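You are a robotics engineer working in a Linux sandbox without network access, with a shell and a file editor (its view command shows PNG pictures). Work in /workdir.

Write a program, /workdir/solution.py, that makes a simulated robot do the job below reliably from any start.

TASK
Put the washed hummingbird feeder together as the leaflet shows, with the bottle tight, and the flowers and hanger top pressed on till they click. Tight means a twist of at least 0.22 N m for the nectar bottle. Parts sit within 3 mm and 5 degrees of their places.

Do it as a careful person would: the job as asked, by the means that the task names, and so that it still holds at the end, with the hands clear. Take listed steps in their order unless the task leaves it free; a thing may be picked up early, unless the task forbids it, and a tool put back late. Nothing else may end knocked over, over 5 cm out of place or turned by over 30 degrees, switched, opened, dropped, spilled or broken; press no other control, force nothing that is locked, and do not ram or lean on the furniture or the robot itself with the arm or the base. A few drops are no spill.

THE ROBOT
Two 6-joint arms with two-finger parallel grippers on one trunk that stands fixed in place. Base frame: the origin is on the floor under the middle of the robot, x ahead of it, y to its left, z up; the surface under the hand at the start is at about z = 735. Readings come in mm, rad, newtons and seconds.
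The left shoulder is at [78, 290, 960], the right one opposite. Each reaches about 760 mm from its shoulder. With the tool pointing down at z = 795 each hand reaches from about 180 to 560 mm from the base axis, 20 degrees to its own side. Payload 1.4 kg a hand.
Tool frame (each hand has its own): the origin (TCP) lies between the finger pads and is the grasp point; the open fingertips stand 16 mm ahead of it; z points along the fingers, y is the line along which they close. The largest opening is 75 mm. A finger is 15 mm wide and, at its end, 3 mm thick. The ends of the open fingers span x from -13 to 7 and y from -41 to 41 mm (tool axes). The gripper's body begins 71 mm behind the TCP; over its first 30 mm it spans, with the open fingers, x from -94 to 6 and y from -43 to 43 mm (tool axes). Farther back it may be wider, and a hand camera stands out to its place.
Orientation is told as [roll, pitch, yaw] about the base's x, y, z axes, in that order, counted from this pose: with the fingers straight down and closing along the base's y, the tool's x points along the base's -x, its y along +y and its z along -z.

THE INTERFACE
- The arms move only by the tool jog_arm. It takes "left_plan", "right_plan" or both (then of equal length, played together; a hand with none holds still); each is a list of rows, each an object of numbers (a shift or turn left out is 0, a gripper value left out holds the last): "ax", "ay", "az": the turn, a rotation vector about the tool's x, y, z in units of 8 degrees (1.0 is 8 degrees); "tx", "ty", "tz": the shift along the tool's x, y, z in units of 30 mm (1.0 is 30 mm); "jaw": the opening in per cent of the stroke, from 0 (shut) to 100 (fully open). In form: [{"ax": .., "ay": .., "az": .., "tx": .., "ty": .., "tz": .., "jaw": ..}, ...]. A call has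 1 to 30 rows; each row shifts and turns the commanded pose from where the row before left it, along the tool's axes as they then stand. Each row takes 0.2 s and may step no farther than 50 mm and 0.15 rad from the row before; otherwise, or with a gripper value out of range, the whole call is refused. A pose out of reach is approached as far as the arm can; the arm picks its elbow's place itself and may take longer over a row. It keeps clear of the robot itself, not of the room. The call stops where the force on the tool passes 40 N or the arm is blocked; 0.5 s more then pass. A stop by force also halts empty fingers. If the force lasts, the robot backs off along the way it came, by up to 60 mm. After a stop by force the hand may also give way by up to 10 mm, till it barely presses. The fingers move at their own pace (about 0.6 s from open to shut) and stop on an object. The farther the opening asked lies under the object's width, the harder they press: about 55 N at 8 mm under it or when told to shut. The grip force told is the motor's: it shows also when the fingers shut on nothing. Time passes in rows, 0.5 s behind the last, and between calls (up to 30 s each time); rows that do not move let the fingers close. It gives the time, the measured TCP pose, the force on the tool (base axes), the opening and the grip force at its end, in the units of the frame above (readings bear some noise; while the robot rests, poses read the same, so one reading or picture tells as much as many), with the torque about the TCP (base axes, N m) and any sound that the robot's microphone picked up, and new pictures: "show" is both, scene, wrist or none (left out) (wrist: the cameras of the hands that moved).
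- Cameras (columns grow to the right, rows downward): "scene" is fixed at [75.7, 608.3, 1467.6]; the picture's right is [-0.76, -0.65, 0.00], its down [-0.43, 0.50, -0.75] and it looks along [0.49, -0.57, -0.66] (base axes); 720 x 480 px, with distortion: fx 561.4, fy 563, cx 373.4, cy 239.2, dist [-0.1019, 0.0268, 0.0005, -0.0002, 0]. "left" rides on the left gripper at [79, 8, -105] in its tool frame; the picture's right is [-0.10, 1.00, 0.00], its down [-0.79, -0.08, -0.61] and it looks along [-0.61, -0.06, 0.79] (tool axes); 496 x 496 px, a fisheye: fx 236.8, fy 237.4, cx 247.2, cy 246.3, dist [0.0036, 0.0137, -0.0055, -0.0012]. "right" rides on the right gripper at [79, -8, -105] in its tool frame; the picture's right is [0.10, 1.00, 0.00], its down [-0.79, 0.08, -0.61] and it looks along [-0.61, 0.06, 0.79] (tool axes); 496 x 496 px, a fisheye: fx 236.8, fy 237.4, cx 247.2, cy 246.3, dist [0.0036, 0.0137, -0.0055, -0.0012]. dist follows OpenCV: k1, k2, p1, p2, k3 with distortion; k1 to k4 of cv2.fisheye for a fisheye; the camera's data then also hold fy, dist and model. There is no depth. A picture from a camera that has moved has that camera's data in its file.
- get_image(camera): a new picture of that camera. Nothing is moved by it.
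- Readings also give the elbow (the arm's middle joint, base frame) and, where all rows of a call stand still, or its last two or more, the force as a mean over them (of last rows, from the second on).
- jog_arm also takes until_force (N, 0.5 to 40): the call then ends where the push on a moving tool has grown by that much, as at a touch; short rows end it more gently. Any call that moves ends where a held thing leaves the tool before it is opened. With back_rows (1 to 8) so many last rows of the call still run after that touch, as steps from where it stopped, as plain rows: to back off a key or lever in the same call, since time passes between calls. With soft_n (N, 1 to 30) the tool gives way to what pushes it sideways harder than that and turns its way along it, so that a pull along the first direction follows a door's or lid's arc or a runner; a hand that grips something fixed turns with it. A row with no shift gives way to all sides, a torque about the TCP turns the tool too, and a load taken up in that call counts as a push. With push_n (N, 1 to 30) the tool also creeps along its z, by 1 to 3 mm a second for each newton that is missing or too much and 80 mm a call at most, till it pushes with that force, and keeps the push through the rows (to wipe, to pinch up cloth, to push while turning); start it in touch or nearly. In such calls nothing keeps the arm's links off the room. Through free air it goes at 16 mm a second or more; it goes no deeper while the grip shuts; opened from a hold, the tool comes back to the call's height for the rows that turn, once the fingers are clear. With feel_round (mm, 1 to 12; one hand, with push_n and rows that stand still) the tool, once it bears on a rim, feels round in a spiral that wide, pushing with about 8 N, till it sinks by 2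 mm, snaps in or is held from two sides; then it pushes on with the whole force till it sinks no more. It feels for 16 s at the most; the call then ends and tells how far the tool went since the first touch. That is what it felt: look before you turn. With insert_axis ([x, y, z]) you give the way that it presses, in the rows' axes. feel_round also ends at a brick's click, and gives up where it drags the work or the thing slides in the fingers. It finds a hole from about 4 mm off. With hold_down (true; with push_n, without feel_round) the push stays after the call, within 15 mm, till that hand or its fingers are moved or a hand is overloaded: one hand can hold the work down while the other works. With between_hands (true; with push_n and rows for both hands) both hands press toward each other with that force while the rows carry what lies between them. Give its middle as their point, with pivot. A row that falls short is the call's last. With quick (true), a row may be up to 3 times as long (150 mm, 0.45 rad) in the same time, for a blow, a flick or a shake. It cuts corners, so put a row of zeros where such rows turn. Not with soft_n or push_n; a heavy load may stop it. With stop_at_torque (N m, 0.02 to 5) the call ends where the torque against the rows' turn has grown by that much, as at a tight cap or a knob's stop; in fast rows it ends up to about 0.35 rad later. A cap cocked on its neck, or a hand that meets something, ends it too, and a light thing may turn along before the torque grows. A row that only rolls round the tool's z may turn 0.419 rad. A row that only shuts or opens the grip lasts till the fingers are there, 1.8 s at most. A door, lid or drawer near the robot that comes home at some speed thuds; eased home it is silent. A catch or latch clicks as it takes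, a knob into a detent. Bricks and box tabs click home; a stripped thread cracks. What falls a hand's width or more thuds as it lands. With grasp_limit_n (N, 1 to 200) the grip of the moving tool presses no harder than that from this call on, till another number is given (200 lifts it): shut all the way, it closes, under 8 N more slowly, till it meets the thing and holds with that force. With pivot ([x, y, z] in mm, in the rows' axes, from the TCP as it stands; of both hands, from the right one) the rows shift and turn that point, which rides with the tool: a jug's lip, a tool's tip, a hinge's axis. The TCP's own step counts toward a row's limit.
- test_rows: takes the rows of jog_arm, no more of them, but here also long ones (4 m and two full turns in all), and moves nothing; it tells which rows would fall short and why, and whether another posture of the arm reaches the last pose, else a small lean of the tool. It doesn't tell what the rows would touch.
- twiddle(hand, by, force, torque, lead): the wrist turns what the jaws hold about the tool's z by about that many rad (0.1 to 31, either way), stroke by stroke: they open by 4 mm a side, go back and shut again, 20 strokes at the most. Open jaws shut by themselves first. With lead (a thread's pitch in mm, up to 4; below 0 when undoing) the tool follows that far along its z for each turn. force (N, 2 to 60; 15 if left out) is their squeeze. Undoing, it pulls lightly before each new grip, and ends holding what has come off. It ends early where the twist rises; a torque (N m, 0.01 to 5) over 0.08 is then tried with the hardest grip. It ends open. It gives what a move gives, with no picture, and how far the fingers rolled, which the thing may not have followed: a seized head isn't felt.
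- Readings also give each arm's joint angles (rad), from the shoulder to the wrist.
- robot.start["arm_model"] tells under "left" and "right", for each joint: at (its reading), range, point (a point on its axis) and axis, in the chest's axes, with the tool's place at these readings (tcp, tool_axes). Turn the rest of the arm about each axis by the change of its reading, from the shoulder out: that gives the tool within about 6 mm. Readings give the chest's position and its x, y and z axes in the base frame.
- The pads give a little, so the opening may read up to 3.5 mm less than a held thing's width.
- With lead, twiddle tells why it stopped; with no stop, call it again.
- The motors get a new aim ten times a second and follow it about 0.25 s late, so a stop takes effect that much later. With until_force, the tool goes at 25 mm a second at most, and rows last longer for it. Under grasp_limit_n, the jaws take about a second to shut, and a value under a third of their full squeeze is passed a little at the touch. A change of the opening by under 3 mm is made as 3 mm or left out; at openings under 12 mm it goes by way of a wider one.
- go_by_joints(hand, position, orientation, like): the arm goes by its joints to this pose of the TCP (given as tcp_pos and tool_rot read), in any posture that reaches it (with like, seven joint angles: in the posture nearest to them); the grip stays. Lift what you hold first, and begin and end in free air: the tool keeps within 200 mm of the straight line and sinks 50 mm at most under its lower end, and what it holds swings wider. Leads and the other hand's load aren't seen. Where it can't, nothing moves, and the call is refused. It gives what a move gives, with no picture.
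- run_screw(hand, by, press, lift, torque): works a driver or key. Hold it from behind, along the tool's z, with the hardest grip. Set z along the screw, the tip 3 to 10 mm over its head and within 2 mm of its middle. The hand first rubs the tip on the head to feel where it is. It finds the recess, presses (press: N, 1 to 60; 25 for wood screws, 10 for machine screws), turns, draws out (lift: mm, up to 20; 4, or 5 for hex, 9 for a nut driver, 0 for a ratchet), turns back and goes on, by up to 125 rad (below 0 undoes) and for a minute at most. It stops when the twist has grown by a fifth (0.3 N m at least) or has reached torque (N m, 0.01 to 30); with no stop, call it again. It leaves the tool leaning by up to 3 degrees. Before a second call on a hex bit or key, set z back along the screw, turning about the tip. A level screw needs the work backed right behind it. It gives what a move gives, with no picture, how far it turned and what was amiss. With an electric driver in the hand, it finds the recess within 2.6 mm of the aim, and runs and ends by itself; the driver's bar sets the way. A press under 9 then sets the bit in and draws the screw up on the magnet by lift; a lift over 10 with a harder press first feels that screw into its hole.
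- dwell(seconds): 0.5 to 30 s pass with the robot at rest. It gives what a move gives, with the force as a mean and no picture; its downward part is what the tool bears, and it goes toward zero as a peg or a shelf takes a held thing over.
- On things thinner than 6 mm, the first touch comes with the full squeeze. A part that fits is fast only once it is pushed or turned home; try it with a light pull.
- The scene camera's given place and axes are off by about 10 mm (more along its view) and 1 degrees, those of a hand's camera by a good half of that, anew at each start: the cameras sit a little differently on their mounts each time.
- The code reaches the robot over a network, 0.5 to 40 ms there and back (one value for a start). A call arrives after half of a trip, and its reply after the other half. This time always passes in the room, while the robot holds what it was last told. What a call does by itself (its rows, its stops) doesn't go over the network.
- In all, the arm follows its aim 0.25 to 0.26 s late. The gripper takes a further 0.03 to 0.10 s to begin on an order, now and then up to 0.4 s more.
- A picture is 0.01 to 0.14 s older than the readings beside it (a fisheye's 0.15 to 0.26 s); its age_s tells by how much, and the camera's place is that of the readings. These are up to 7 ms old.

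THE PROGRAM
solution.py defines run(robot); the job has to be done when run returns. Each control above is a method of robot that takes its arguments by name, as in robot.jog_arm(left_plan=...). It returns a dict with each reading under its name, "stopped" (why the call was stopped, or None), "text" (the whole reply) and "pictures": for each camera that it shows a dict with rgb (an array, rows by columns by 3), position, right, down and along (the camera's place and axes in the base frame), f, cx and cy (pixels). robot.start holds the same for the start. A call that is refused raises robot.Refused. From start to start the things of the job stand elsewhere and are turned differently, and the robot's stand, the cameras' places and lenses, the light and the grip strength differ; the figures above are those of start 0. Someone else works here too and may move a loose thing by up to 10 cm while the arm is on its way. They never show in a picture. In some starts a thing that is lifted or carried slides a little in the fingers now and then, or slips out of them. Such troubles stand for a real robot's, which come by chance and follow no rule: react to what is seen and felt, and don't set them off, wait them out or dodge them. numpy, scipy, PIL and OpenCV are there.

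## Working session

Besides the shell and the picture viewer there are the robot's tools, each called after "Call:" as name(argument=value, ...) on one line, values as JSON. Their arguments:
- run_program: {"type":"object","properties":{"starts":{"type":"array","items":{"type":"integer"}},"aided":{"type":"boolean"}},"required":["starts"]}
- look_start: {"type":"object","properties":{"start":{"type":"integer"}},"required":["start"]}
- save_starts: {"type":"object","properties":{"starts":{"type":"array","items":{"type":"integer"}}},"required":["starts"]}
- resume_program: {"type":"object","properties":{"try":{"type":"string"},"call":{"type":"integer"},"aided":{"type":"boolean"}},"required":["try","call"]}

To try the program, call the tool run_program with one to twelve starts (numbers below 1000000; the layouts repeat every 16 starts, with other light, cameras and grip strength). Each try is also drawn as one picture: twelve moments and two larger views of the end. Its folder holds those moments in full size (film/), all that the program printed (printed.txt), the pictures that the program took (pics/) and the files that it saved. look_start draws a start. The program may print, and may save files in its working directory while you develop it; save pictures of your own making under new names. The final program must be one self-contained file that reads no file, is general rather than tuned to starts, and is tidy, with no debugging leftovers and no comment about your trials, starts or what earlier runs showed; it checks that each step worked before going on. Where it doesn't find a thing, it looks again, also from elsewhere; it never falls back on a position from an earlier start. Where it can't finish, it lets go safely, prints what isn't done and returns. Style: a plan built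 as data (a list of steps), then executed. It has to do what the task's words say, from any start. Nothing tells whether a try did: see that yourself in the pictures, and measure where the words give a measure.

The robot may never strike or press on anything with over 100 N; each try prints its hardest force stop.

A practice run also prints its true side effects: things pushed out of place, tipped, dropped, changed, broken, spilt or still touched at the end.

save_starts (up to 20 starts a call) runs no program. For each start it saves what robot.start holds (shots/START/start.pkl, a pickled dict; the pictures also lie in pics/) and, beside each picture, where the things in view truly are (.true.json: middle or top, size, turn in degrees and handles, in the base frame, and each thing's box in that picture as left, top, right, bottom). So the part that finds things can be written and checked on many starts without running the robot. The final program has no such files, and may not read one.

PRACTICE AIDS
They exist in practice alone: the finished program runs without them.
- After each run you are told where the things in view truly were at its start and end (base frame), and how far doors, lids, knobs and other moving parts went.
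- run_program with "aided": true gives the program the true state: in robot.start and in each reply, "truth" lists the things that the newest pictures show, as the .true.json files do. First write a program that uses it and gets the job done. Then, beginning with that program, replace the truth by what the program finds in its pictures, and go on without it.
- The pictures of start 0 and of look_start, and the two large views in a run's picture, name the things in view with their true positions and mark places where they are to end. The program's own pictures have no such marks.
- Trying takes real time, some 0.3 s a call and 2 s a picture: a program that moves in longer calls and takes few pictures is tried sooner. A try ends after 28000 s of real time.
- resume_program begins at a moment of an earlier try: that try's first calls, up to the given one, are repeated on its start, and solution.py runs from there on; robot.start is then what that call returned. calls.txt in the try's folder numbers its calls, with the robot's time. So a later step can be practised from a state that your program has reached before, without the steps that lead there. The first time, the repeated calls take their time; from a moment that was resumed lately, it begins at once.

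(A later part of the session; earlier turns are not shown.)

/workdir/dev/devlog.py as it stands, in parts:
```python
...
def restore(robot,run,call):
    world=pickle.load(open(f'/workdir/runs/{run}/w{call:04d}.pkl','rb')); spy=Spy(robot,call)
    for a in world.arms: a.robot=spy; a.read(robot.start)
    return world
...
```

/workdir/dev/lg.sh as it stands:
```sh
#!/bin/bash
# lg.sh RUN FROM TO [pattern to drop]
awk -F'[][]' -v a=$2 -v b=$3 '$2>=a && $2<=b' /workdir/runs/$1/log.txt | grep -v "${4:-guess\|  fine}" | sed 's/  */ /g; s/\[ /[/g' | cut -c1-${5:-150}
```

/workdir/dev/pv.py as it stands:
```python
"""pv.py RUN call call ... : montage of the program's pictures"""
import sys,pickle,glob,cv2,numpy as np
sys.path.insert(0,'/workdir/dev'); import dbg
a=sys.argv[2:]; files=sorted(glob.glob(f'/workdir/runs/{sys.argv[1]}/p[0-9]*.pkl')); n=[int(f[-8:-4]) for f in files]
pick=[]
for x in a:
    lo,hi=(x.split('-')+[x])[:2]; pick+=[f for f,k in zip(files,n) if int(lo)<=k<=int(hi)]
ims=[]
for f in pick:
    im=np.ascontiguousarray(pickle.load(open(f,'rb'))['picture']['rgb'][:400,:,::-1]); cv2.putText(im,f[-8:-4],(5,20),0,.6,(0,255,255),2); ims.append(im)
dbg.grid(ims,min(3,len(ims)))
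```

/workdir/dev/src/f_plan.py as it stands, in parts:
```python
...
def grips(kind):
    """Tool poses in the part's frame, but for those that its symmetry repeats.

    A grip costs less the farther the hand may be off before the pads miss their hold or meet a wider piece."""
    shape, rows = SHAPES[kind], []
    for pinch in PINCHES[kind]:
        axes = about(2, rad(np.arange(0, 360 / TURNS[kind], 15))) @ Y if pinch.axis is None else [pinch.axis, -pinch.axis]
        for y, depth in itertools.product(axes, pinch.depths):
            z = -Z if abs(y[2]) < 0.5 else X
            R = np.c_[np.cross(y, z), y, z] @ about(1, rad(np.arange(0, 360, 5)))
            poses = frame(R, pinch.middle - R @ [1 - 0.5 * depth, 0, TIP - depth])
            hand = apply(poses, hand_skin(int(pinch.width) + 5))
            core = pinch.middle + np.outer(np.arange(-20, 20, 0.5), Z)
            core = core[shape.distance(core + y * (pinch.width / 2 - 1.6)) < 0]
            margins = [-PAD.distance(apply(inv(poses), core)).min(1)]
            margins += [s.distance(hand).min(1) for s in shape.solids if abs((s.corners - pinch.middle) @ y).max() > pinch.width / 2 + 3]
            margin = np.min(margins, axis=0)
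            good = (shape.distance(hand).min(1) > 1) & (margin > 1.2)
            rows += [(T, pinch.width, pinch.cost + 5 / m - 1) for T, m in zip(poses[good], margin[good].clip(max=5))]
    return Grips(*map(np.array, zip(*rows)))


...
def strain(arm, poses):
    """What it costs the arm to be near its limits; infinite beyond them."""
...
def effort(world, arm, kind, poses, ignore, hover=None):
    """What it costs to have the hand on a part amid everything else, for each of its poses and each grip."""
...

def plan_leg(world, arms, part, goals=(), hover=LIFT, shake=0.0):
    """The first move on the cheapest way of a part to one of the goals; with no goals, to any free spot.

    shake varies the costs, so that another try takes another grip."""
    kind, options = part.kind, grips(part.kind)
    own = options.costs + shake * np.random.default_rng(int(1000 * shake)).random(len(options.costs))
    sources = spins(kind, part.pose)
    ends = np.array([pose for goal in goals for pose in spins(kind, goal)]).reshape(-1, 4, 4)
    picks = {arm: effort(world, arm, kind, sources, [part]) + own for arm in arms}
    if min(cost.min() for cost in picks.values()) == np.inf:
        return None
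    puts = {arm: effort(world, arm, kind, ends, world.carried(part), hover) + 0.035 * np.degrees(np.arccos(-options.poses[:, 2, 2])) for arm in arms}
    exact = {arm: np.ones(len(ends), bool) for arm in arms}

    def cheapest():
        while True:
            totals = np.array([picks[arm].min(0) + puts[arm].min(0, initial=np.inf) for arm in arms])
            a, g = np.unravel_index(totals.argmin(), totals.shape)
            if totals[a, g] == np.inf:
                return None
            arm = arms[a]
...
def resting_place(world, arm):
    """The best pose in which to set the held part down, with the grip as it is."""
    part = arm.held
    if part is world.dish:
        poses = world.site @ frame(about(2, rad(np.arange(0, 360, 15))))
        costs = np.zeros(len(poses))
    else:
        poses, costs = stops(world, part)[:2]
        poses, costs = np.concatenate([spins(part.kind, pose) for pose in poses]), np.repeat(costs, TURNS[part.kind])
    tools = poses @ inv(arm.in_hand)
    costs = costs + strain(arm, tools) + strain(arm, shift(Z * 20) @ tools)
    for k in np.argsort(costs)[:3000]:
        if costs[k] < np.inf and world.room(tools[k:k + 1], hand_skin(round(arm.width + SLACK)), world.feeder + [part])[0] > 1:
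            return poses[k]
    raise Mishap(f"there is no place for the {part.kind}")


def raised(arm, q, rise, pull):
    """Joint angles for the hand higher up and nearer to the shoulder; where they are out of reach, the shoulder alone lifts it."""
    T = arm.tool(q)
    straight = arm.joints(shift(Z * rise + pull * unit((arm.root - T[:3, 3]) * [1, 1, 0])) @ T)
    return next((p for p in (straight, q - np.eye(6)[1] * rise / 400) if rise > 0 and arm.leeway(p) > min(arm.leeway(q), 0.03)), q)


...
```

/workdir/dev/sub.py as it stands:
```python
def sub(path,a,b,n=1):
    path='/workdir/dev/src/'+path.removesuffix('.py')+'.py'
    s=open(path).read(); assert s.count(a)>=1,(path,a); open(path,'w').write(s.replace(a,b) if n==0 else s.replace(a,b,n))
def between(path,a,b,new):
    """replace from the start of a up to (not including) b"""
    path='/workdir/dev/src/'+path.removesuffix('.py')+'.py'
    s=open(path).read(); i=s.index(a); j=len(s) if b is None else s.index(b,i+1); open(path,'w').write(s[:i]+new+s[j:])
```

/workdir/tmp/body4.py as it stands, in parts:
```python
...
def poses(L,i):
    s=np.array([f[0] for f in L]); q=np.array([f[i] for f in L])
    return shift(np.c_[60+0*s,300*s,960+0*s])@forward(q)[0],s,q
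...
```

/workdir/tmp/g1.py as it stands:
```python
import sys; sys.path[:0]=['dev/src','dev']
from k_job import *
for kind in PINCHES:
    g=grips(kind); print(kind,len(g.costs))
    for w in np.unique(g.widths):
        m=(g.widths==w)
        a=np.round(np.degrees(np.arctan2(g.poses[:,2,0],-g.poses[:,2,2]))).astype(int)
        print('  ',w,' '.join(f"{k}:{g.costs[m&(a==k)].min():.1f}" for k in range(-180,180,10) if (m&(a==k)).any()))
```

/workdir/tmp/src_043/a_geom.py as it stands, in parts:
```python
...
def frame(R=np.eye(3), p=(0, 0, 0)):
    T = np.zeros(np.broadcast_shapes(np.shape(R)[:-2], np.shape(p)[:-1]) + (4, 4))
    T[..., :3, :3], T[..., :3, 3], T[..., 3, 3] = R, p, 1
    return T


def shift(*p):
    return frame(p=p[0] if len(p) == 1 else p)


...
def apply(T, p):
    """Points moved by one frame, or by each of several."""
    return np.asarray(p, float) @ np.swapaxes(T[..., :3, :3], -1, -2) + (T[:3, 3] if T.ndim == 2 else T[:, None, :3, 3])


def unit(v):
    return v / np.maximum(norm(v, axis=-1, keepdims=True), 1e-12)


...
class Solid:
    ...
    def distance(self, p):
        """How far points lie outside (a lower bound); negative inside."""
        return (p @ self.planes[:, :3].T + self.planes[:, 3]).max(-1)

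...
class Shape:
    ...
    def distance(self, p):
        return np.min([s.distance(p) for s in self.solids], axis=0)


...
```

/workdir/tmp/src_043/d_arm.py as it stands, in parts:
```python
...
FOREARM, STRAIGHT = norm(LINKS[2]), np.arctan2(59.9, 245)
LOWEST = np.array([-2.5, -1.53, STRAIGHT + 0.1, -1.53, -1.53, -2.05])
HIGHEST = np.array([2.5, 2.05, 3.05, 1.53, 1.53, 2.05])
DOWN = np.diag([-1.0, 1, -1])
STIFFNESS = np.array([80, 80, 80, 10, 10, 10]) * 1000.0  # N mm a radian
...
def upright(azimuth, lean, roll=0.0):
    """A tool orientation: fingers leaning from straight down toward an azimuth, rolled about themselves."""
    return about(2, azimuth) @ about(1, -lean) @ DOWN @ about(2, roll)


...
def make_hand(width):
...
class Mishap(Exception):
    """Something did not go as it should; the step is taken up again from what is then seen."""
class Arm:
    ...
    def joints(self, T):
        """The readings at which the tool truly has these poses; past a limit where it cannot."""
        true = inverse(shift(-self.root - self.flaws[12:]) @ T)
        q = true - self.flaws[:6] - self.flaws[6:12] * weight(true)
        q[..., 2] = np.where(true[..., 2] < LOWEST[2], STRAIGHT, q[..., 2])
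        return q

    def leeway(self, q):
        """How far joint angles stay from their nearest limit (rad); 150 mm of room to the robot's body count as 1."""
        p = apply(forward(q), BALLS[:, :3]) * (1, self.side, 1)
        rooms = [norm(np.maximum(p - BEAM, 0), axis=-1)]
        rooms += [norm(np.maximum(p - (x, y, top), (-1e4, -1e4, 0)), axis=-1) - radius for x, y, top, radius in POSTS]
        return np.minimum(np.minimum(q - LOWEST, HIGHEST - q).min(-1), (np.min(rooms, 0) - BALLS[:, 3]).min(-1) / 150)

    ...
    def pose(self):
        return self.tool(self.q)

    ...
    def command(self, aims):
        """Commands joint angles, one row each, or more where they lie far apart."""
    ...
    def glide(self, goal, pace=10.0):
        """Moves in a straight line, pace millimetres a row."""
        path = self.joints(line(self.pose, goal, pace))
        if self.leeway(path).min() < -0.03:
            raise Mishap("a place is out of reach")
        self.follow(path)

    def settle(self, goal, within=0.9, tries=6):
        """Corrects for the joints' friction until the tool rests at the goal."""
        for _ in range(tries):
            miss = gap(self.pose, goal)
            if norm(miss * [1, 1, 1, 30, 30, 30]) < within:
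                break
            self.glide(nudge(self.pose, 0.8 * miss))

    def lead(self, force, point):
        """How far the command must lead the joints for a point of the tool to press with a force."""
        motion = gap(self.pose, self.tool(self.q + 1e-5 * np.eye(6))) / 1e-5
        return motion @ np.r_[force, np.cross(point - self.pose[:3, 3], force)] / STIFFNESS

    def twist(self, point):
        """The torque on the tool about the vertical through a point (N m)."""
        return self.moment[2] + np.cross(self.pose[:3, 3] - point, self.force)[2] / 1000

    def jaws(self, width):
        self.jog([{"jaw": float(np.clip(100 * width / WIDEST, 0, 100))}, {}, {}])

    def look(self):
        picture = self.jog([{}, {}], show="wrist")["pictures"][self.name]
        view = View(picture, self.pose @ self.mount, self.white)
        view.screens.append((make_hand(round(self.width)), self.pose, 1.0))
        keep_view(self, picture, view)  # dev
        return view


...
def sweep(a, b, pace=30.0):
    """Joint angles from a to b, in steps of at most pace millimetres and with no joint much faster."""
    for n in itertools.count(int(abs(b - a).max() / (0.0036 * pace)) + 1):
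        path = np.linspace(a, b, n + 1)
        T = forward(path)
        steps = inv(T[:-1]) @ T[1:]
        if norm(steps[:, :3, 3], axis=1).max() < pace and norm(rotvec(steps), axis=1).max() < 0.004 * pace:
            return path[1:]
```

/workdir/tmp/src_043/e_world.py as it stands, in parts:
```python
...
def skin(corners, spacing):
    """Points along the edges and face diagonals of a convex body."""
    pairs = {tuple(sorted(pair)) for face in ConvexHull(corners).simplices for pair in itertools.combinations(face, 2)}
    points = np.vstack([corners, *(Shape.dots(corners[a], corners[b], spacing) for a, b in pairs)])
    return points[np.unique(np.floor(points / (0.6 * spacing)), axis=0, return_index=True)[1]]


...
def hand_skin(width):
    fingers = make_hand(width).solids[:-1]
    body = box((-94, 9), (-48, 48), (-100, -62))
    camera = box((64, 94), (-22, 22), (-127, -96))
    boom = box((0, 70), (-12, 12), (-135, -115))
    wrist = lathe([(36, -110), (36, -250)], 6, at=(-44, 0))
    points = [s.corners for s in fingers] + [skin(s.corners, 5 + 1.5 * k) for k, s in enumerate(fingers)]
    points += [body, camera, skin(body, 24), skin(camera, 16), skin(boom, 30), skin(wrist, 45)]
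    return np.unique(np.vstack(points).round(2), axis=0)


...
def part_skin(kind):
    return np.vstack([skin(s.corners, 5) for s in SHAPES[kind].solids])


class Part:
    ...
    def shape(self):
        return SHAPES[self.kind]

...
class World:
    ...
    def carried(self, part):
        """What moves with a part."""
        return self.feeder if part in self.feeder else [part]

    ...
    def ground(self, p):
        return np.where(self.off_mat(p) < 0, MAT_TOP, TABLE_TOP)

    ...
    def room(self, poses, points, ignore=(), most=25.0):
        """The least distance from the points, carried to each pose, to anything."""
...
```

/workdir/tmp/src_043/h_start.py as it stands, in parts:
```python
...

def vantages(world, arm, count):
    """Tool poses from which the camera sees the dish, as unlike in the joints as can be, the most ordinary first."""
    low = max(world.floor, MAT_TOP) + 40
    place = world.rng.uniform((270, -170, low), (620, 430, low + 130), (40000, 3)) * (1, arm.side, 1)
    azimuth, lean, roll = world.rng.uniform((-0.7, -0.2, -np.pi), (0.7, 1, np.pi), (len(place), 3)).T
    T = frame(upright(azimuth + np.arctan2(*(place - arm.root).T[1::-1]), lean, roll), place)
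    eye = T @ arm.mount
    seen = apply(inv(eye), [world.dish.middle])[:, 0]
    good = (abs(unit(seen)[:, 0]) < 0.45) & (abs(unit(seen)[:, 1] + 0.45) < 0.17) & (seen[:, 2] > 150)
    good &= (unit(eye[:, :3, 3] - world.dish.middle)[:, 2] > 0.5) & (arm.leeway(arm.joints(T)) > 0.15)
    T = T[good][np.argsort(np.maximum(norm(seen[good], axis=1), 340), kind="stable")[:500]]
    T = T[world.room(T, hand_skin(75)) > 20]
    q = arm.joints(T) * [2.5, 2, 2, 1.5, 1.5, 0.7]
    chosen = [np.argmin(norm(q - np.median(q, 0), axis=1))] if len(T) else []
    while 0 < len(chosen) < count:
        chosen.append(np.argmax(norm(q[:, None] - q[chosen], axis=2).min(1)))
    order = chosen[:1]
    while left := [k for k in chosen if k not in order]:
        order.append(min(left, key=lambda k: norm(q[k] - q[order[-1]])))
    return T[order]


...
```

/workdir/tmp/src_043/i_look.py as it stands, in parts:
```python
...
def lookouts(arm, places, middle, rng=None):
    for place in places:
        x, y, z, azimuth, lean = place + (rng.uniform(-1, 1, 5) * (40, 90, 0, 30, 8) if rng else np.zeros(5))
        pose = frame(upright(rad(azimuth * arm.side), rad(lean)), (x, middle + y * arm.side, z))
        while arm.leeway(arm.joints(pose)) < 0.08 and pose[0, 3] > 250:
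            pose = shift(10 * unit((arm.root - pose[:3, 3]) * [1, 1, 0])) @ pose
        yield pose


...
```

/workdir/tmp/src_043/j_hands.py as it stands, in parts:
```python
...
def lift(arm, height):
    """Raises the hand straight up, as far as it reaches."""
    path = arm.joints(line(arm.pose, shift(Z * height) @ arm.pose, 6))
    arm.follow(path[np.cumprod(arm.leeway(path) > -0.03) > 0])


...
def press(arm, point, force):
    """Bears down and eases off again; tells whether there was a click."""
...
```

View /workdir/tmp/v.png

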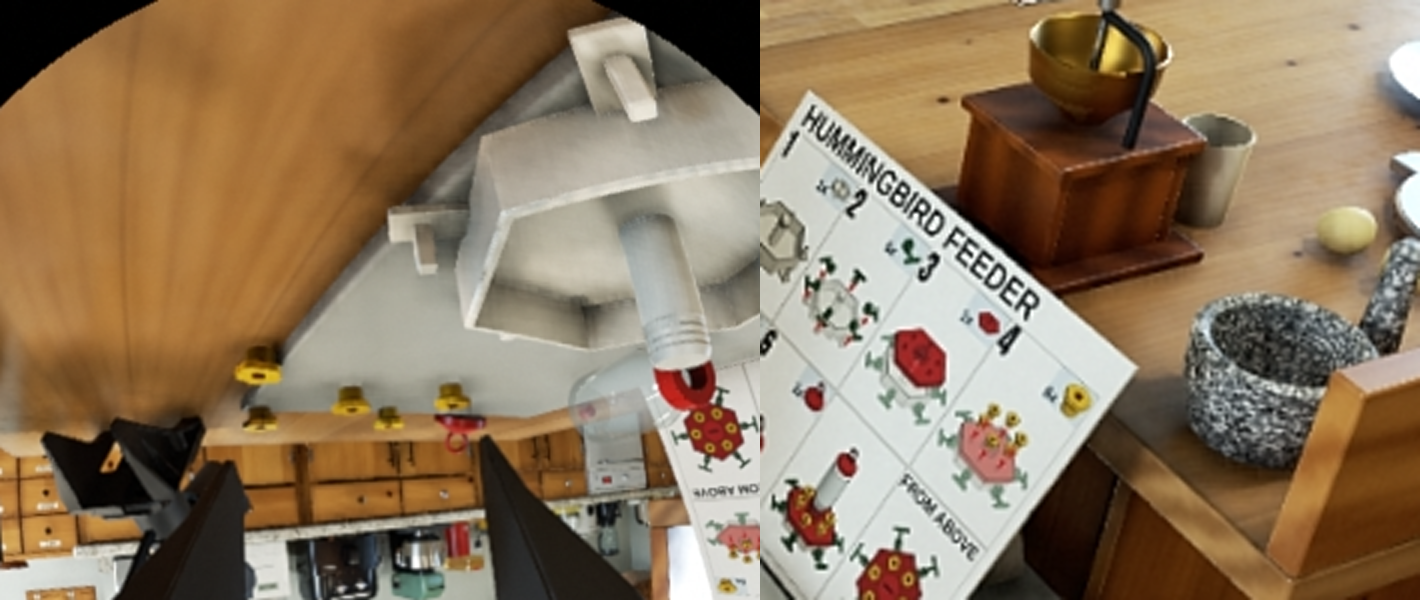

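```bash
cd /workdir; cat > solution.py <<'E'
import sys; sys.path[:0]=['/workdir/dev/src','/workdir/dev']
from k_job import *
import devlog,pickle
def run(robot):
    w=devlog.restore(robot,'043_start2',224); arm=w.arms[1]
    for a in w.arms: a.aim=a.q; a.adrift=True
    for width,lean in ((30,0),(30,-35),(30,-45),(69,-45),(30,-55),(30,-65),(30,50),(30,60)):
        best=None
        for az in range(-180,180,10):
          for x in (270,290,310):
            R=upright(rad(az),rad(lean)); p=apply(frame(R),hand_skin(width))
            G=frame(R,(x,-400,735+16-p[:,2].min()))
            P=apply(G,hand_skin(width)); low=P[P[:,2].argmin()]
            c=strain(arm,G[None])[0]+100*(w.room(G[None],hand_skin(width))[0]<15)+100*(low[0]<260)
            if best is None or c<best[0]: best=(c,G)
        G=best[1]
        if best[0]>50: print(lean,'none'); continue
        arm.jaws(width)
        go(w,arm,shift(20*Z)@G); arm.settle(G)
        out=[]
        for k in range(12):
            arm.glide(shift(-2.5*Z)@arm.pose)
            if arm.force[2]>4: break
        p=apply(arm.pose,hand_skin(width)); r=np.array([-arm.moment[1],arm.moment[0],0])*1000/arm.force[2]; r[2]=735-arm.pose[2,3]
        print(width,lean,round(best[0],1),'tcp h',(arm.pose[2,3]-735).round(1),'model low',(p[:,2].min()-735).round(1),hand_skin(width)[p[:,2].argmin()],'contact',arm.pose[:3,:3].T@r,arm.force, 'up',arm.pose[2,:3].round(2).tolist())
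        lift(arm,30)
E
```

```text
(no output)
```

Call:
resume_program(try="043_start2", call=194)

```text
start 2: the program ran to its end; ended at 629 s after 123 calls; force stops 0; side effects: none; picture: runs/047_start2/film.png
truly, at the start (base frame, mm): nectar dish middle [637.0, 108.0, 773.0], turned 89.0 degrees; feeder cover middle [640.0, 285.0, 758.0], turned -90.0 degrees; perch middle [509.0, 328.0, 754.0], turned 166.0 degrees; perch middle [592.0, 416.0, 747.0], turned 11.0 degrees; perch middle [481.0, 162.0, 754.0], turned 80.0 degrees; perch middle [431.0, 381.0, 754.0], turned 89.0 degrees; perch middle [389.0, 315.0, 747.0], turned -90.0 degrees; perch middle [377.0, 227.0, 742.0], turned -160.0 degrees; feeding flower middle [500.0, -82.0, 755.0], turned -121.0 degrees; feeding flower middle [394.0, -201.0, 744.0], turned -140.0 degrees; feeding flower middle [536.0, -302.0, 755.0], turned 20.0 degrees; feeding flower middle [433.0, -352.0, 743.0], turned -143.0 degrees; feeding flower middle [548.0, -221.0, 755.0], turned -18.0 degrees; feeding flower middle [418.0, -303.0, 755.0], turned -1.0 degrees; nectar bottle middle [631.0, -115.0, 774.0], turned 108.0 degrees; hanger top middle [634.0, -330.0, 766.0], turned -168.0 degrees
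truly, at the end (base frame, mm): nectar dish middle [475.0, 1.0, 773.0], turned 90.0 degrees; feeder cover middle [640.0, 285.0, 758.0], turned -90.0 degrees; perch middle [509.0, 328.0, 754.0], turned 166.0 degrees; perch middle [592.0, 416.0, 747.0], turned 11.0 degrees; perch middle [481.0, 162.0, 754.0], turned 80.0 degrees; perch middle [431.0, 381.0, 754.0], turned 89.0 degrees; perch middle [389.0, 315.0, 747.0], turned -90.0 degrees; perch middle [377.0, 227.0, 742.0], turned -160.0 degrees; feeding flower middle [472.0, -242.0, 755.0], turned -127.0 degrees; feeding flower middle [394.0, -201.0, 744.0], turned -140.0 degrees; feeding flower middle [536.0, -302.0, 755.0], turned 20.0 degrees; feeding flower middle [433.0, -352.0, 743.0], turned -143.0 degrees; feeding flower middle [548.0, -221.0, 755.0], turned -18.0 degrees; feeding flower middle [418.0, -303.0, 755.0], turned -1.0 degrees; nectar bottle middle [631.0, -115.0, 774.0], turned 110.0 degrees; hanger top middle [634.0, -330.0, 766.0], turned -168.0 degrees
30 0 0.0 tcp h 16.4 model low 0.3 [ 6.  17.5 16. ] contact [ 2.8 -6.2 16.4] [-0.2 -0.8  5.3] up [-0.01, -0.0, -1.0]
30 -35 0.0 tcp h 18.7 model low 3.2 [ -4.3 -17.5  16. ] contact [-20.1  -3.8   8.7] [1.6 0.3 5.3] up [0.58, 0.0, -0.81]
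30 -45 0.1 tcp h 30.2 model low 5.8 [-94. -48. -62.] contact [-88.7   9.3 -47.6] [-1.2  0.1  7.4] up [0.72, 0.01, -0.7]
69 -45 0.1 tcp h 29.6 model low 6.7 [-94. -48. -62.] contact [-90.1  31.9 -48.2] [ 0.4 -0.6  4.8] up [0.71, 0.0, -0.71]
30 -55 0.2 tcp h 47.2 model low 4.5 [-94. -48. -62.] contact [-90.   11.2 -47. ] [-0.3  0.1  4.9] up [0.82, 0.01, -0.57]
30 -65 0.2 tcp h 63.7 model low 3.0 [-94. -48. -62.] contact [-102.4   22.8  -71.3] [-0.6  1.5  5.7] up [0.91, 0.01, -0.41]
30 50 0.2 tcp h 15.0 model low 0.1 [ 6.  17.5 16. ] contact [ 12.5 -14.8   8.4] [-2.8  3.6  6.6] up [-0.77, -0.0, -0.64]
30 60 0.5 tcp h 27.5 model low -6.6 [ 94.  22. -96.] contact [ 114.9    0.1 -145.9] [-0.5 -0.8  4.7] up [-0.87, -0.0, -0.5]
```

```bash
cd /workdir; python - <<'E'
import sys; sys.path.insert(0,'dev')
from sub import *
# --- arm
sub('d_arm','STRAIGHT + 0.1, -1.53','STRAIGHT + 0.21, -1.53')
sub('d_arm','np.where(true[..., 2] < LOWEST[2], STRAIGHT','np.where(true[..., 2] < STRAIGHT + 0.1, STRAIGHT')
sub('d_arm','''DOWN = np.diag(''','''EASY_ELBOW = 0.8  # straighter than this, the readings lose touch with the true arm
DOWN = np.diag(''')
sub('d_arm','''        """Corrects for the joints' friction until the tool rests at the goal."""
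        for _ in range(tries):
            miss = gap(self.pose, goal)
            if norm(miss * [1, 1, 1, 30, 30, 30]) < within:
                break
''','''        """Corrects for the joints' friction until the tool rests at the goal, or on something."""
        for _ in range(tries):
            miss = gap(self.pose, goal)
            if norm(miss * [1, 1, 1, 30, 30, 30]) < within or self.force @ unit(miss[:3]) < -4.5:
                break
''')
sub('d_arm','''    def twist(self, point):''','''    def ease(self):
        """Takes the command back until the tool hardly bears down any more."""
        for _ in range(4):
            if self.force[2] > 3.5:
                self.command([self.aim + self.lead(Z * (self.force[2] - 1), self.pose[:3, 3])])

    def twist(self, point):''')
sub('d_arm','''    def look(self):''','''    def pinch(self, width):
        """Shuts the fingers gently, so that nothing is shot out of them, and then firmly if they have met that width."""
        for force in (7, 200):
            self.jog([{"jaw": 0}, {}, {}], grasp_limit_n=force)
            log("  width", self.width, width)  # dev
            if not -4 < self.width - width < 3:
                return False
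        return True

    def look(self):''')
sub('d_arm','''        self.jog([{"jaw": float(np.clip(100 * width / WIDEST, 0, 100))}, {}, {}])''','''        self.jog([{"jaw": float(np.clip(100 * width / WIDEST, 0, 100))}, {}, {}], grasp_limit_n=200)''')
sub('d_arm','''    for n in itertools.count(int(abs(b - a).max() / (0.0036 * pace)) + 1):''','''    elbow = abs(b[2] - a[2]) / (0.12 * max(min(a[2], b[2]) - STRAIGHT, 0.15))  # it is slowest where it is nearly straight
    for n in itertools.count(int(max(abs(b - a).max() / (0.0036 * pace), elbow)) + 1):''')
# --- world
sub('e_world','''    camera = box(''','''    rail = box((-94, -62), (-48, 48), (-51,))
    camera = box(''')
sub('e_world','''[body, camera, skin(body, 24),''','''[body, rail, camera, skin(np.vstack([body, rail]), 24),''')
# --- plan
sub('f_plan','''            good = (shape.distance(hand).min(1) > 1) & (margin > 1.2)
''','''            good = (shape.distance(hand).min(1) > 1) & (margin > 1.2) & (np.min([s.distance(hand) for s in shape.solids], (0, 2)) > 1)
''') if 0 else None
sub('f_plan','''            good = (shape.distance(hand).min(1) > 1) & (margin > 1.2)
''','''            good = (shape.distance(hand).min(1) > 1) & (margin > 1.2)
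            good[good] = make_hand(int(pinch.width) + 5).distance(apply(inv(poses[good]), part_skin(kind))).min(1) > 0
''')
sub('f_plan','''    puts = {arm: effort(world, arm, kind, ends, world.carried(part), hover) + 0.035 * np.degrees(np.arccos(-options.poses[:, 2, 2])) for arm in arms}
''','''    puts = {arm: effort(world, arm, kind, ends, world.carried(part), hover) + slant(kind) for arm in arms}
''')
sub('f_plan','''def plan_leg(''','''def slant(kind):
    """What each grip's lean costs in fitting a part: a leaning hand sees its seat badly and is too soft to press."""
    lean = np.degrees(np.arccos(-grips(kind).poses[:, 2, 2].clip(-1, 1)))
    return 0.035 * lean + 0.5 * np.maximum(lean - 27, 0) * (kind not in ("dish", "bottle"))


def plan_leg(''')
between('f_plan','''    tools = poses @ inv(arm.in_hand)
    costs = costs + strain''','def raised(','''    tools, points = poses @ inv(arm.in_hand), hand_skin(round(arm.width + SLACK))
    lowest = (tools[:, 2, :3] @ points[ConvexHull(points).vertices].T).min(1) + tools[:, 2, 3]
    drops = np.maximum(world.ground(poses[:, :3, 3]) + 2 - lowest, 0)  # where the hand meets the ground first
    tools = shift(drops[:, None] * Z) @ tools
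    costs = costs + drops + strain(arm, tools) + strain(arm, shift(Z * 20) @ tools)
    for k in np.argsort(costs)[:3000]:
        if costs[k] < np.inf and world.room(tools[k:k + 1], points, world.carried(part))[0] > 1:
            return shift(drops[k] * Z) @ poses[k]
    raise Mishap(f"there is no place for the {part.kind}")


''')
sub('f_plan','arm.leeway(p) > min(arm.leeway(q), 0.03))','arm.leeway(p) > min(arm.leeway(q), 0.03) and p[2] > min(q[2], EASY_ELBOW) - 0.05)')
# --- start
sub('h_start','''& (arm.leeway(arm.joints(T)) > 0.15)
''','''& at_ease(arm, T, 0.15)
''')
sub('h_start','''def vantages(''','''def at_ease(arm, poses, leeway):
    """Whether the arm takes these poses with so much leeway, and with readings that can be trusted."""
    q = arm.joints(poses)
    return (arm.leeway(q) > leeway) & (q[..., 2] > EASY_ELBOW)


def vantages(''')
sub('i_look','while arm.leeway(arm.joints(pose)) < 0.08 and','while not at_ease(arm, pose, 0.08) and')
E
python tmp/g1.py | grep -A2 flower | cut -c1-300; python dev/pv.py 043_start37 58-82;  dev/lg.sh 043_start37 56 68 "xxx" 230
```

```text
flower 421
   17.4 -170:0.5 -160:0.6 -150:0.7 -140:0.8 -130:0.9 -120:1.1 -110:0.9 -100:1.0 60:1.6 70:0.9 80:0.6 90:0.5 100:0.6 110:0.6 120:0.7 130:0.6 140:0.8 150:0.7 160:0.6 170:0.6
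   28.3 -170:0.0 -160:0.0 -150:0.0 -140:0.0 -130:0.0 -120:0.0 -110:0.0 -100:0.0 -90:0.0 -80:0.0 -70:0.0 -60:0.0 -50:0.0 -40:0.0 -30:0.0 -20:0.0 -10:0.0 0:0.0 10:0.0 20:0.0 30:0.0 40:0.0 50:0.0 60:0.0 70:0.0 80:0.0 90:0.0 100:0.0 110:0.0 120:0.0 130:0.0 140:0.0 150:0.0 160:0.0 170:0.0
[61] guess flower [372.5 -248.4 755. ] [(3, 69, 57, 325), (0, 68, 56, 327), (0, 68, 55, 328), (3, 69, 57, 322), (3, 69, 56, 325), (4, 69, 56, 321)] 1.00 128
[61] seen flower [376.6 -245.4 741.4] 2.65 0.37 was -inf
[61] guess flower [413.2 -173.4 755. ] [(1, 51, 35, 259), (3, 52, 36, 254), (3, 51, 35, 257), (0, 51, 34, 258), (3, 52, 35, 253), (3, 51, 35, 256)] 0.92 131
[61] seen flower [406.8 -181.5 760.5] 0.56 0.09 was -inf
[61] guess flower [490.9 -213. 755. ] [(2, 49, 33, 210), (2, 49, 32, 210), (1, 49, 32, 208), (3, 49, 32, 209), (3, 49, 32, 208), (0, 48, 31, 207)] 0.90 131
[61] seen flower [480.3 -219.4 760.7] 2.17 0.02 was -inf
[61] guess flower [551.9 -256.3 755. ] [(0, 54, 37, 454), (0, 53, 37, 454), (2, 53, 38, 441), (2, 54, 38, 440), (1, 53, 36, 448), (1, 53, 36, 446)] 0.96 128
[61] seen flower [545.8 -261.2 759.8] 0.47 0.25 was -inf
[61] guess flower [490.7 -211.3 755. ] [(2, 60, 33, 422), (0, 61, 33, 419), (2, 60, 33, 421), (0, 61, 33, 415), (1, 60, 33, 420), (0, 60, 33, 416)] 0.77 93
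[61] seen flower [483.6 -216.9 758.9] 1.92 0.19 was 0.02
[61] guess flower [545.3 -102.2 755. ] [(1, 54, 24, 172), (0, 53, 24, 172), (4, 55, 25, 172), (5, 55, 25, 169), (4, 55, 26, 166), (2, 54, 24, 165)] 0.58 82
[61] seen flower [536.2 -106.2 755.3] 0.55 -0.12 was -inf
[61] guess flower [595.7 -351. 755. ] [(0, 55, 39, 76), (1, 55, 40, 74), (2, 55, 39, 74), (2, 54, 38, 75), (5, 41, 22, 68), (7, 42, 23, 65)] 0.22 129
[61] seen flower [610.4 -351.1 746.8] 0.30 0.10 was -inf
[61] guess cover [670.6 -333.6 755. ] [(47, 8, -42, -278), (47, 13, -28, -396), (1, 8, -66, -1509), (1, 7, -70, -1600)] -0.22 255
[61] guess hanger [670.6 -333.6 755. ] [(18, 55, 57, 732), (17, 56, 54, 746), (17, 56, 54, 750), (18, 55, 56, 722), (18, 54, 55, 724), (16, 52, 51, 734)] 0.80 186
[61] guess bottle [670.6 -333.6 755. ] [(72, 28, 10, 500), (91, 27, 6, 398), (73, 25, 2, 596), (91, 27, 5, 368), (89, 19, -14, 462), (89, 18, -18, 428)] 0.56 269
[61] seen hanger [676.7 -339.9 766.3] 17.64 0.08 was -inf
[61] guess cover [685.2 -179.8 755. ] [(27, 11, -35, -413), (26, 12, -32, -461), (2, 11, -44, -1411), (1, 10, -48, -1500)] -0.30 259
[61] guess hanger [685.2 -179.8 755. ] [(29, 54, 50, 645), (30, 53, 50, 642), (27, 50, 44, 626), (27, 48, 42, 635), (28, 41, 30, 634), (24, 40, 28, 609)] 0.92 173
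[61] guess bottle [685.2 -179.8 755. ] [(80, 40, 40, 804), (79, 39, 39, 793), (90, 41, 37, 561), (90, 40, 35, 570), (30, 36, 35, 665), (30, 36, 34, 644)] 0.91 267
[61] seen hanger [713.1 -161.5 742.8] 28.79 -0.01 was 0.08
[61] guess perch [525.4 194. 755. ] [(1, 55, 73, 149), (2, 55, 73, 147), (0, 55, 72, 148), (2, 55, 73, 147), (2, 55, 73, 147), (1, 55, 73, 147)] 0.60 241
[61] seen perch [514.3 196.3 757. ] 0.61 -0.01 was -inf
[61] guess flower [542.6 -104. 755. ] [(1, 56, 39, 537), (3, 56, 39, 531), (0, 54, 37, 535), (1, 54, 36, 538), (1, 54, 36, 538), (4, 56, 38, 524)] 0.98 123
[61] seen flower [537.5 -105.3 759.1] 0.99 0.32 was -0.12
[61] guess flower [558.1 -260. 755. ] [(1, 51, 25, 386), (3, 51, 26, 384), (3, 51, 26, 378), (1, 50, 25, 387), (2, 50, 25, 381), (1, 50, 25, 386)] 0.82 96
[61] seen flower [549. -256.3 759.1] 0.71 0.10 was 0.25
[61] guess hanger [690.3 -201.7 755. ] [(62, 32, 13, 457), (62, 31, 12, 443), (85, 30, 8, 332), (65, 27, 5, 396), (85, 29, 7, 342), (93, 27, 5, 381)] 0.60 178
[61] guess bottle [690.3 -201.7 755. ] [(91, 44, 53, 565), (90, 44, 53, 512), (55, 34, 25, 659), (53, 31, 17, 647), (89, 21, -8, 640), (72, 26, 4, 535)] 0.66 277
[61] seen bottle [702.1 -151.8 774.3] 90.58 -0.09 was -inf
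[61] guess hanger [674.2 -326.7 755. ] [(16, 57, 58, 409), (16, 57, 59, 407), (16, 57, 58, 408), (16, 56, 57, 410), (16, 57, 58, 405), (16, 56, 58, 400)] 0.65 180
[61] guess bottle [674.2 -326.7 755. ] [(89, 26, 3, 280), (89, 25, 1, 282), (61, 22, -6, 315), (93, 20, -9, 303), (93, 19, -10, 274), (62, 19, -11, 309)] 0.32 233
[61] seen hanger [681.1 -338.5 765.7] 15.87 -0.01 was 0.08
[61] guess hanger [601.6 217.7 755. ] [(8, 37, 23, 437), (18, 35, 20, 464), (9, 35, 20, 448), (3, 34, 18, 426), (1, 31, 12, 441), (29, 28, 7, 457)] 0.98 188
[61] guess bottle [601.6 217.7 755. ] [(112, 47, 58, 666), (57, 40, 43, 650), (57, 37, 36, 655), (113, 43, 47, 398), (104, 28, 10, 665), (116, 21, -9, 704)] 0.96 256
[61] seen bottle [635.4 227.2 769.5] 112.40 -0.14 was -0.09
[61] guess bottle [577.2 237. 755. ] [(104, 31, 16, 74), (62, 23, -3, 174), (107, 34, 26, -5), (64, 26, 3, 84), (90, 21, -9, -6), (90, 20, -13, 14)] 0.11 263
[61] guess bottle [577.2 237. 755. ] [(71, 42, 49, 137), (85, 27, 6, 265), (74, 34, 29, 106), (65, 15, -25, 282), (65, 29, 13, 68), (89, 20, -13, 105)] 0.33 280
[61] seen bottle [620.4 211. 780.6] 71.33 -0.32 was -0.09
[61] guess perch [361.2 -14.6 755. ] [(1, 82, 118, 234), (1, 83, 120, 229), (2, 83, 120, 226), (2, 83, 120, 224), (2, 83, 120, 224), (2, 83, 120, 223)] 0.61 204
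[61] seen perch [371.4 -4.5 748.6] 0.87 0.44 was -inf
[61] guess flower [374.2 -243.2 755. ] [(0, 64, 50, 377), (0, 64, 50, 375), (2, 65, 50, 366), (2, 65, 50, 368), (3, 65, 50, 366), (3, 65, 50, 366)] 1.00 126
[61] seen flower [375.3 -244.1 746.4] 0.50 0.33 was 0.37
[61] guess flower [416.3 -177.4 755. ] [(3, 55, 38, 318), (5, 57, 39, 314), (5, 57, 40, 316), (4, 56, 38, 319), (1, 53, 35, 324), (0, 53, 35, 325)] 0.89 123
[61] seen flower [412.9 -175.9 754.8] 2.90 0.20 was 0.09
[61] guess flower [362.4 -13.8 755. ] [(94, 53, 21, 150), (88, 44, 12, 189), (62, 36, 11, 153), (60, 36, 11, 153), (65, 31, 4, 163), (65, 29, 4, 167)] 0.68 71
[61] seen flower [364. -13.6 743.4] 93.57 -0.19 was 0.10
[61] guess flower [545. -108.9 755. ] [(0, 48, 24, 124), (0, 48, 24, 125), (1, 48, 24, 123), (1, 48, 24, 124), (1, 48, 24, 124), (1, 47, 24, 121)] 0.58 101
[61] seen flower [539.4 -104.4 755.5] 0.00 -0.16 was 0.32
[61] guess flower [481.7 -212.3 755. ] [(2, 48, 31, 88), (1, 48, 31, 86), (0, 48, 31, 86), (0, 48, 31, 85), (2, 48, 31, 86), (1, 48, 31, 85)] 0.33 132
[61] seen flower [481. -211.7 761. ] 1.89 -0.05 was 0.19
[61] guess flower [386.5 -4.7 755. ] [(55, 68, 38, 83), (55, 67, 38, 82), (54, 68, 35, 82), (54, 65, 35, 80), (64, 43, 18, 92), (64, 40, 16, 93)] 0.43 88
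[61] seen flower [381.1 0.3 745.9] 55.09 0.14 was 0.10
[61] guess flower [542. -253.4 755. ] [(0, 43, 25, 118), (1, 42, 25, 119), (1, 42, 24, 119), (0, 42, 25, 116), (0, 43, 25, 115), (1, 41, 22, 115)] 0.60 139
[61] seen flower [548.5 -256.7 757.6] 0.26 -0.14 was 0.25
[61] guess perch [439.8 381. 755. ] [(2, 57, 79, 164), (1, 57, 79, 165), (2, 57, 80, 164), (1, 57, 79, 164), (2, 57, 79, 163), (2, 57, 79, 162)] 0.48 242
[61] seen perch [443.5 370.5 758.4] 1.66 0.11 was -inf
[61] guess perch [344.8 293. 755. ] [(2, 74, 121, 222), (2, 74, 121, 221), (2, 73, 120, 221), (2, 73, 120, 220), (1, 73, 120, 220), (1, 73, 120, 216)] 0.55 246
[61] seen perch [359.7 291.5 745.9] 1.83 0.33 was -inf
[61] guess perch [435.7 254.1 755. ] [(0, 55, 75, 110), (1, 55, 75, 109), (3, 56, 78, 107), (3, 56, 78, 107), (4, 56, 78, 104), (4, 56, 78, 104)] 0.35 245
[61] seen perch [424.8 251.1 756.4] 0.40 0.00 was -inf
[61] guess perch [520.1 347.1 755. ] [(2, 56, 66, 67), (2, 53, 64, 66), (2, 49, 62, 67), (2, 49, 62, 65), (0, 49, 61, 64), (0, 49, 61, 64)] 0.25 211
[61] seen perch [502.6 348.5 761.1] 2.37 -0.06 was -inf
[61] guess flower [344.8 293. 755. ] [(102, 49, 19, 235), (103, 47, 17, 234), (119, 38, 14, 225), (120, 38, 13, 229), (0, 35, 9, 204), (0, 32, 7, 198)] 0.91 78
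[61] seen flower [351. 287. 743.4] 102.31 -0.27 was 0.14
[61] guess flower [371. 292.1 755. ] [(66, 50, 23, 75), (61, 46, 18, 72), (66, 52, 25, 49), (66, 49, 23, 39), (57, 44, 21, 51), (50, 32, 8, 46)] 0.35 91
[61] seen flower [368.9 294.1 746.3] 65.87 -0.04 was 0.14
[61] guess hanger [570. 279.7 755. ] [(18, 33, 17, 483), (17, 32, 14, 488), (128, 30, 6, 718), (0, 26, 3, 510), (0, 26, 3, 497), (125, 29, 4, 728)] 0.98 190
[61] guess bottle [570. 279.7 755. ] [(56, 37, 29, 544), (55, 32, 19, 651), (102, 24, 0, 764), (14, 28, 8, 525), (8, 26, 4, 595), (102, 23, -4, 743)] 0.88 238
[61] seen bottle [565.9 301.7 782.1] 56.07 -0.36 was -0.09
[61] guess hanger [580.5 313.3 755. ] [(38, 49, 41, 218), (38, 48, 40, 221), (38, 47, 38, 232), (38, 47, 39, 225), (2, 26, 3, 273), (6, 26, 2, 278)] 0.75 171
[61] guess bottle [580.5 313.3 755. ] [(56, 31, 14, 420), (55, 28, 7, 333), (21, 25, 0, 125), (91, 19, -8, 230), (90, 18, -9, 229), (24, 24, 0, 70)] 0.78 206
[61] seen hanger [579.6 311.7 767.7] 38.03 -0.19 was 0.08
[61] guess perch [521.3 350.1 755. ] [(0, 52, 68, 489), (1, 52, 68, 488), (2, 52, 69, 481), (2, 52, 68, 480), (14, 56, 65, 467), (15, 55, 65, 465)] 0.69 248
[61] seen perch [510.7 349.7 754.3] 0.35 0.23 was -0.06
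[61] guess perch [522.6 201.4 755. ] [(0, 49, 36, 187), (0, 49, 36, 187), (0, 49, 36, 187), (0, 49, 36, 186), (0, 49, 36, 186), (1, 48, 36, 184)] 0.41 148
[61] seen perch [510.5 201.8 755.9] 0.06 -0.40 was -0.01
[61] guess perch [453.6 361.9 755. ] [(1, 62, 47, 397), (1, 59, 47, 392), (22, 41, 17, 139), (31, 41, 15, 102), (92, 38, 13, 181), (92, 37, 12, 177)] 0.48 126
[61] seen perch [448.8 372.2 750. ] 0.86 0.09 was 0.11
[61] guess cover [616.4 283.9 755. ] [(1, 60, 143, 5304), (1, 60, 143, 5303), (1, 60, 145, 5209), (1, 60, 144, 5216)] 0.97 401
[61] seen cover [630.6 281.6 758.7] 0.61 0.23 was -inf
[61] guess bottle [728. 476.5 755. ] [(54, 6, -38, -256), (56, 11, -37, -267), (56, 12, -34, -271), (53, 5, -40, -287), (90, 7, -39, -369), (90, 8, -38, -382)] -0.49 204
[61] guess bottle [728. 476.5 755. ] [(89, 9, -44, -11), (89, 8, -47, -34), (89, 7, -48, -80), (88, 8, -46, -109), (67, 17, -18, -150), (72, 6, -46, -161)] -0.04 294
[61] guess perch [525.7 200.7 755. ] [(2, 57, 68, 536), (1, 57, 68, 540), (1, 57, 68, 541), (2, 57, 68, 535), (2, 57, 68, 536), (2, 57, 68, 536)] 0.73 209
[61] seen perch [513.3 200.4 757.3] 1.97 0.30 was -0.01
[61] guess flower [542.2 -113.2 755. ] [(2, 41, 22, 202), (1, 41, 23, 197), (2, 41, 22, 201), (2, 40, 21, 204), (3, 40, 21, 206), (1, 41, 22, 195)] 0.87 136
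[61] seen flower [533.7 -98.1 761.1] 1.60 -0.08 was 0.32
[61] guess cover [617.6 284.9 755. ] [(0, 60, 142, 5892), (0, 60, 142, 5892), (0, 60, 142, 5892), (0, 60, 141, 5897), (0, 60, 142, 5768), (0, 60, 142, 5767)] 0.97 400
[61] seen cover [634.1 281.1 759. ] 0.35 0.25 was 0.23
[61] guess bottle [771.6 183.8 755. ] [(118, 26, 2, -129), (83, 25, 0, -52), (83, 20, -3, 130), (119, 20, -6, 24), (113, 19, -13, 79), (113, 18, -14, 84)] -0.17 136
[61] guess bottle [771.6 183.8 755. ] [(52, 23, -3, 110), (52, 22, -7, 54), (50, 20, -11, 385), (52, 17, -19, 276), (79, 14, -22, -53), (80, 13, -22, -61)] 0.26 271
[61] guess bottle [771.3 200.8 755. ] [(86, 27, 4, -63), (86, 27, 3, -86), (114, 17, -17, 85), (87, 21, -8, -189), (113, 17, -18, 53), (87, 21, -10, -203)] -0.12 164
[61] guess bottle [771.3 200.8 755. ] [(65, 38, 19, 398), (55, 30, 10, 211), (64, 22, -3, 376), (57, 25, 0, 189), (56, 21, -9, 176), (55, 18, -17, 246)] 0.85 134
[61] seen bottle [753.9 187.3 772.5] 65.20 -0.49 was -0.09
[61] guess perch [347.5 283.9 755. ] [(2, 75, 121, 253), (2, 75, 120, 253), (2, 75, 121, 251), (2, 75, 120, 252), (2, 74, 120, 252), (2, 74, 120, 252)] 0.55 240
[61] seen perch [362. 287.8 746.9] 1.97 0.36 was 0.33
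[61] guess perch [441. 250.7 755. ] [(1, 60, 76, 243), (0, 60, 76, 241), (3, 61, 78, 239), (0, 60, 75, 241), (1, 60, 76, 239), (3, 61, 77, 238)] 0.62 213
[61] seen perch [426.2 248.9 758.2] 0.81 0.16 was 0.00
[61] guess perch [442.8 378.7 755. ] [(1, 59, 75, 169), (0, 59, 75, 168), (1, 59, 74, 170), (0, 59, 75, 167), (1, 59, 74, 165), (2, 58, 72, 167)] 0.59 217
[61] seen perch [446.6 366.7 756.9] 1.34 0.07 was 0.11
[61] guess perch [360.7 -10.6 755. ] [(1, 71, 104, 166), (2, 72, 105, 165), (1, 71, 104, 166), (1, 71, 104, 165), (3, 71, 104, 167), (3, 71, 104, 166)] 0.58 222
[61] seen perch [371. -5.7 747.3] 1.30 0.25 was 0.44
[61] guess perch [528.7 196.7 755. ] [(0, 52, 58, 111), (3, 54, 61, 107), (2, 53, 61, 106), (2, 53, 60, 106), (3, 54, 61, 104), (1, 52, 59, 104)] 0.40 212
[61] seen perch [508.9 196. 759.4] 0.23 -0.06 was 0.30
[61] guess perch [493.2 339.9 755. ] [(0, 47, 56, 142), (0, 47, 56, 142), (15, 27, 7, 26), (14, 27, 5, 21), (0, 23, -3, 17), (67, 25, 0, 43)] 0.53 250
[61] seen perch [509.5 344.3 756.3] 0.26 -0.09 was 0.23
[61] guess flower [347.5 283.9 755. ] [(179, 47, 32, 188), (21, 41, 23, 221), (180, 42, 25, 177), (39, 38, 19, 192), (45, 34, 14, 216), (39, 35, 16, 190)] 0.61 145
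[61] seen flower [364.9 297.9 715.9] 178.95 0.09 was 0.14
[61] guess flower [359.2 -9.2 755. ] [(66, 37, 17, 141), (180, 37, 18, 132), (66, 36, 16, 139), (109, 37, 18, 153), (180, 37, 17, 131), (110, 37, 18, 153)] 0.58 140
[61] seen flower [367.2 -13.1 744.8] 65.60 -0.10 was 0.14
[61] guess flower [370. 286.1 755. ] [(59, 57, 32, 101), (59, 57, 31, 105), (57, 54, 29, 103), (66, 39, 16, 119), (66, 36, 13, 122), (57, 46, 19, 102)] 0.49 98
[61] seen flower [375.5 297.2 736.8] 59.40 0.13 was 0.14
[61] guess flower [375.2 14.3 755. ] [(90, 50, 25, 84), (98, 43, 16, 87), (89, 47, 21, 70), (98, 43, 16, 87), (65, 30, 5, 75), (65, 29, 4, 77)] 0.52 96
[61] seen flower [380.6 0.2 742.3] 89.96 -0.01 was 0.14
[61] guess cover [588.3 281.6 755. ] [(1, 68, 168, 2290), (1, 67, 167, 2289), (1, 68, 167, 2276), (1, 68, 166, 2276), (10, 32, 28, 1936), (14, 21, -15, 1790)] 0.96 389
[61] guess hanger [588.3 281.6 755. ] [(0, 31, 13, 597), (54, 30, 9, 761), (121, 33, 8, 851), (1, 28, 7, 594), (115, 28, 3, 836), (45, 26, 2, 746)] 0.99 200
[61] guess bottle [588.3 281.6 755. ] [(52, 36, 32, 712), (52, 35, 29, 704), (114, 26, 4, 771), (114, 25, 1, 770), (111, 23, -3, 824), (111, 22, -6, 807)] 1.00 278
[61] seen cover [630.9 275.9 759.4] 0.75 0.11 was 0.25
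[61] mat [567.6 33. 747. ] 1.00 []
[61] ==== STEP set the dish ready t 158.70 cpu 98 wall 559
[61] leg flower [378.8 -1.8 750.4] 55.09 left 1.00 None [489.1 270. 769. ] 12.93 50.00
[64] guess flower [363.1 -15.6 755. ] [(180, 45, 12, 606), (180, 41, 10, 591), (7, 44, 10, 607), (65, 59, 23, 233), (66, 35, 6, 614), (66, 33, 5, 612)] 0.69 57
[64] seen flower [372.5 -13.5 731.4] 179.81 -0.05 was -inf
[64] guess flower [350.9 265.8 755. ] [(25, 38, 13, 182), (140, 36, 14, 173), (160, 32, 10, 193), (167, 36, 12, 152), (32, 36, 11, 172), (139, 34, 11, 171)] 0.78 93
[64] seen flower [353.6 274.4 747.4] 25.04 -0.13 was -0.05
[64] guess flower [377.4 1.7 755. ] [(65, 58, 25, 223), (65, 61, 23, 224), (65, 64, 23, 203), (69, 56, 18, 250), (64, 56, 21, 193), (71, 57, 18, 216)] 0.36 74
[64] seen flower [378.7 6.2 738.1] 65.17 0.12 was -0.05
[64] guess flower [375.3 255.6 755. ] [(54, 40, 16, 11), (56, 34, 8, 14), (53, 39, 14, 5), (146, 39, 12, 7), (53, 38, 14, 3), (144, 29, 4, -10)] 0.05 100
[64] found [-3.8 8.1 -0.9 -7.9 6.4 1.3]
[64] raw [5.3 2.3 -12.8]
```

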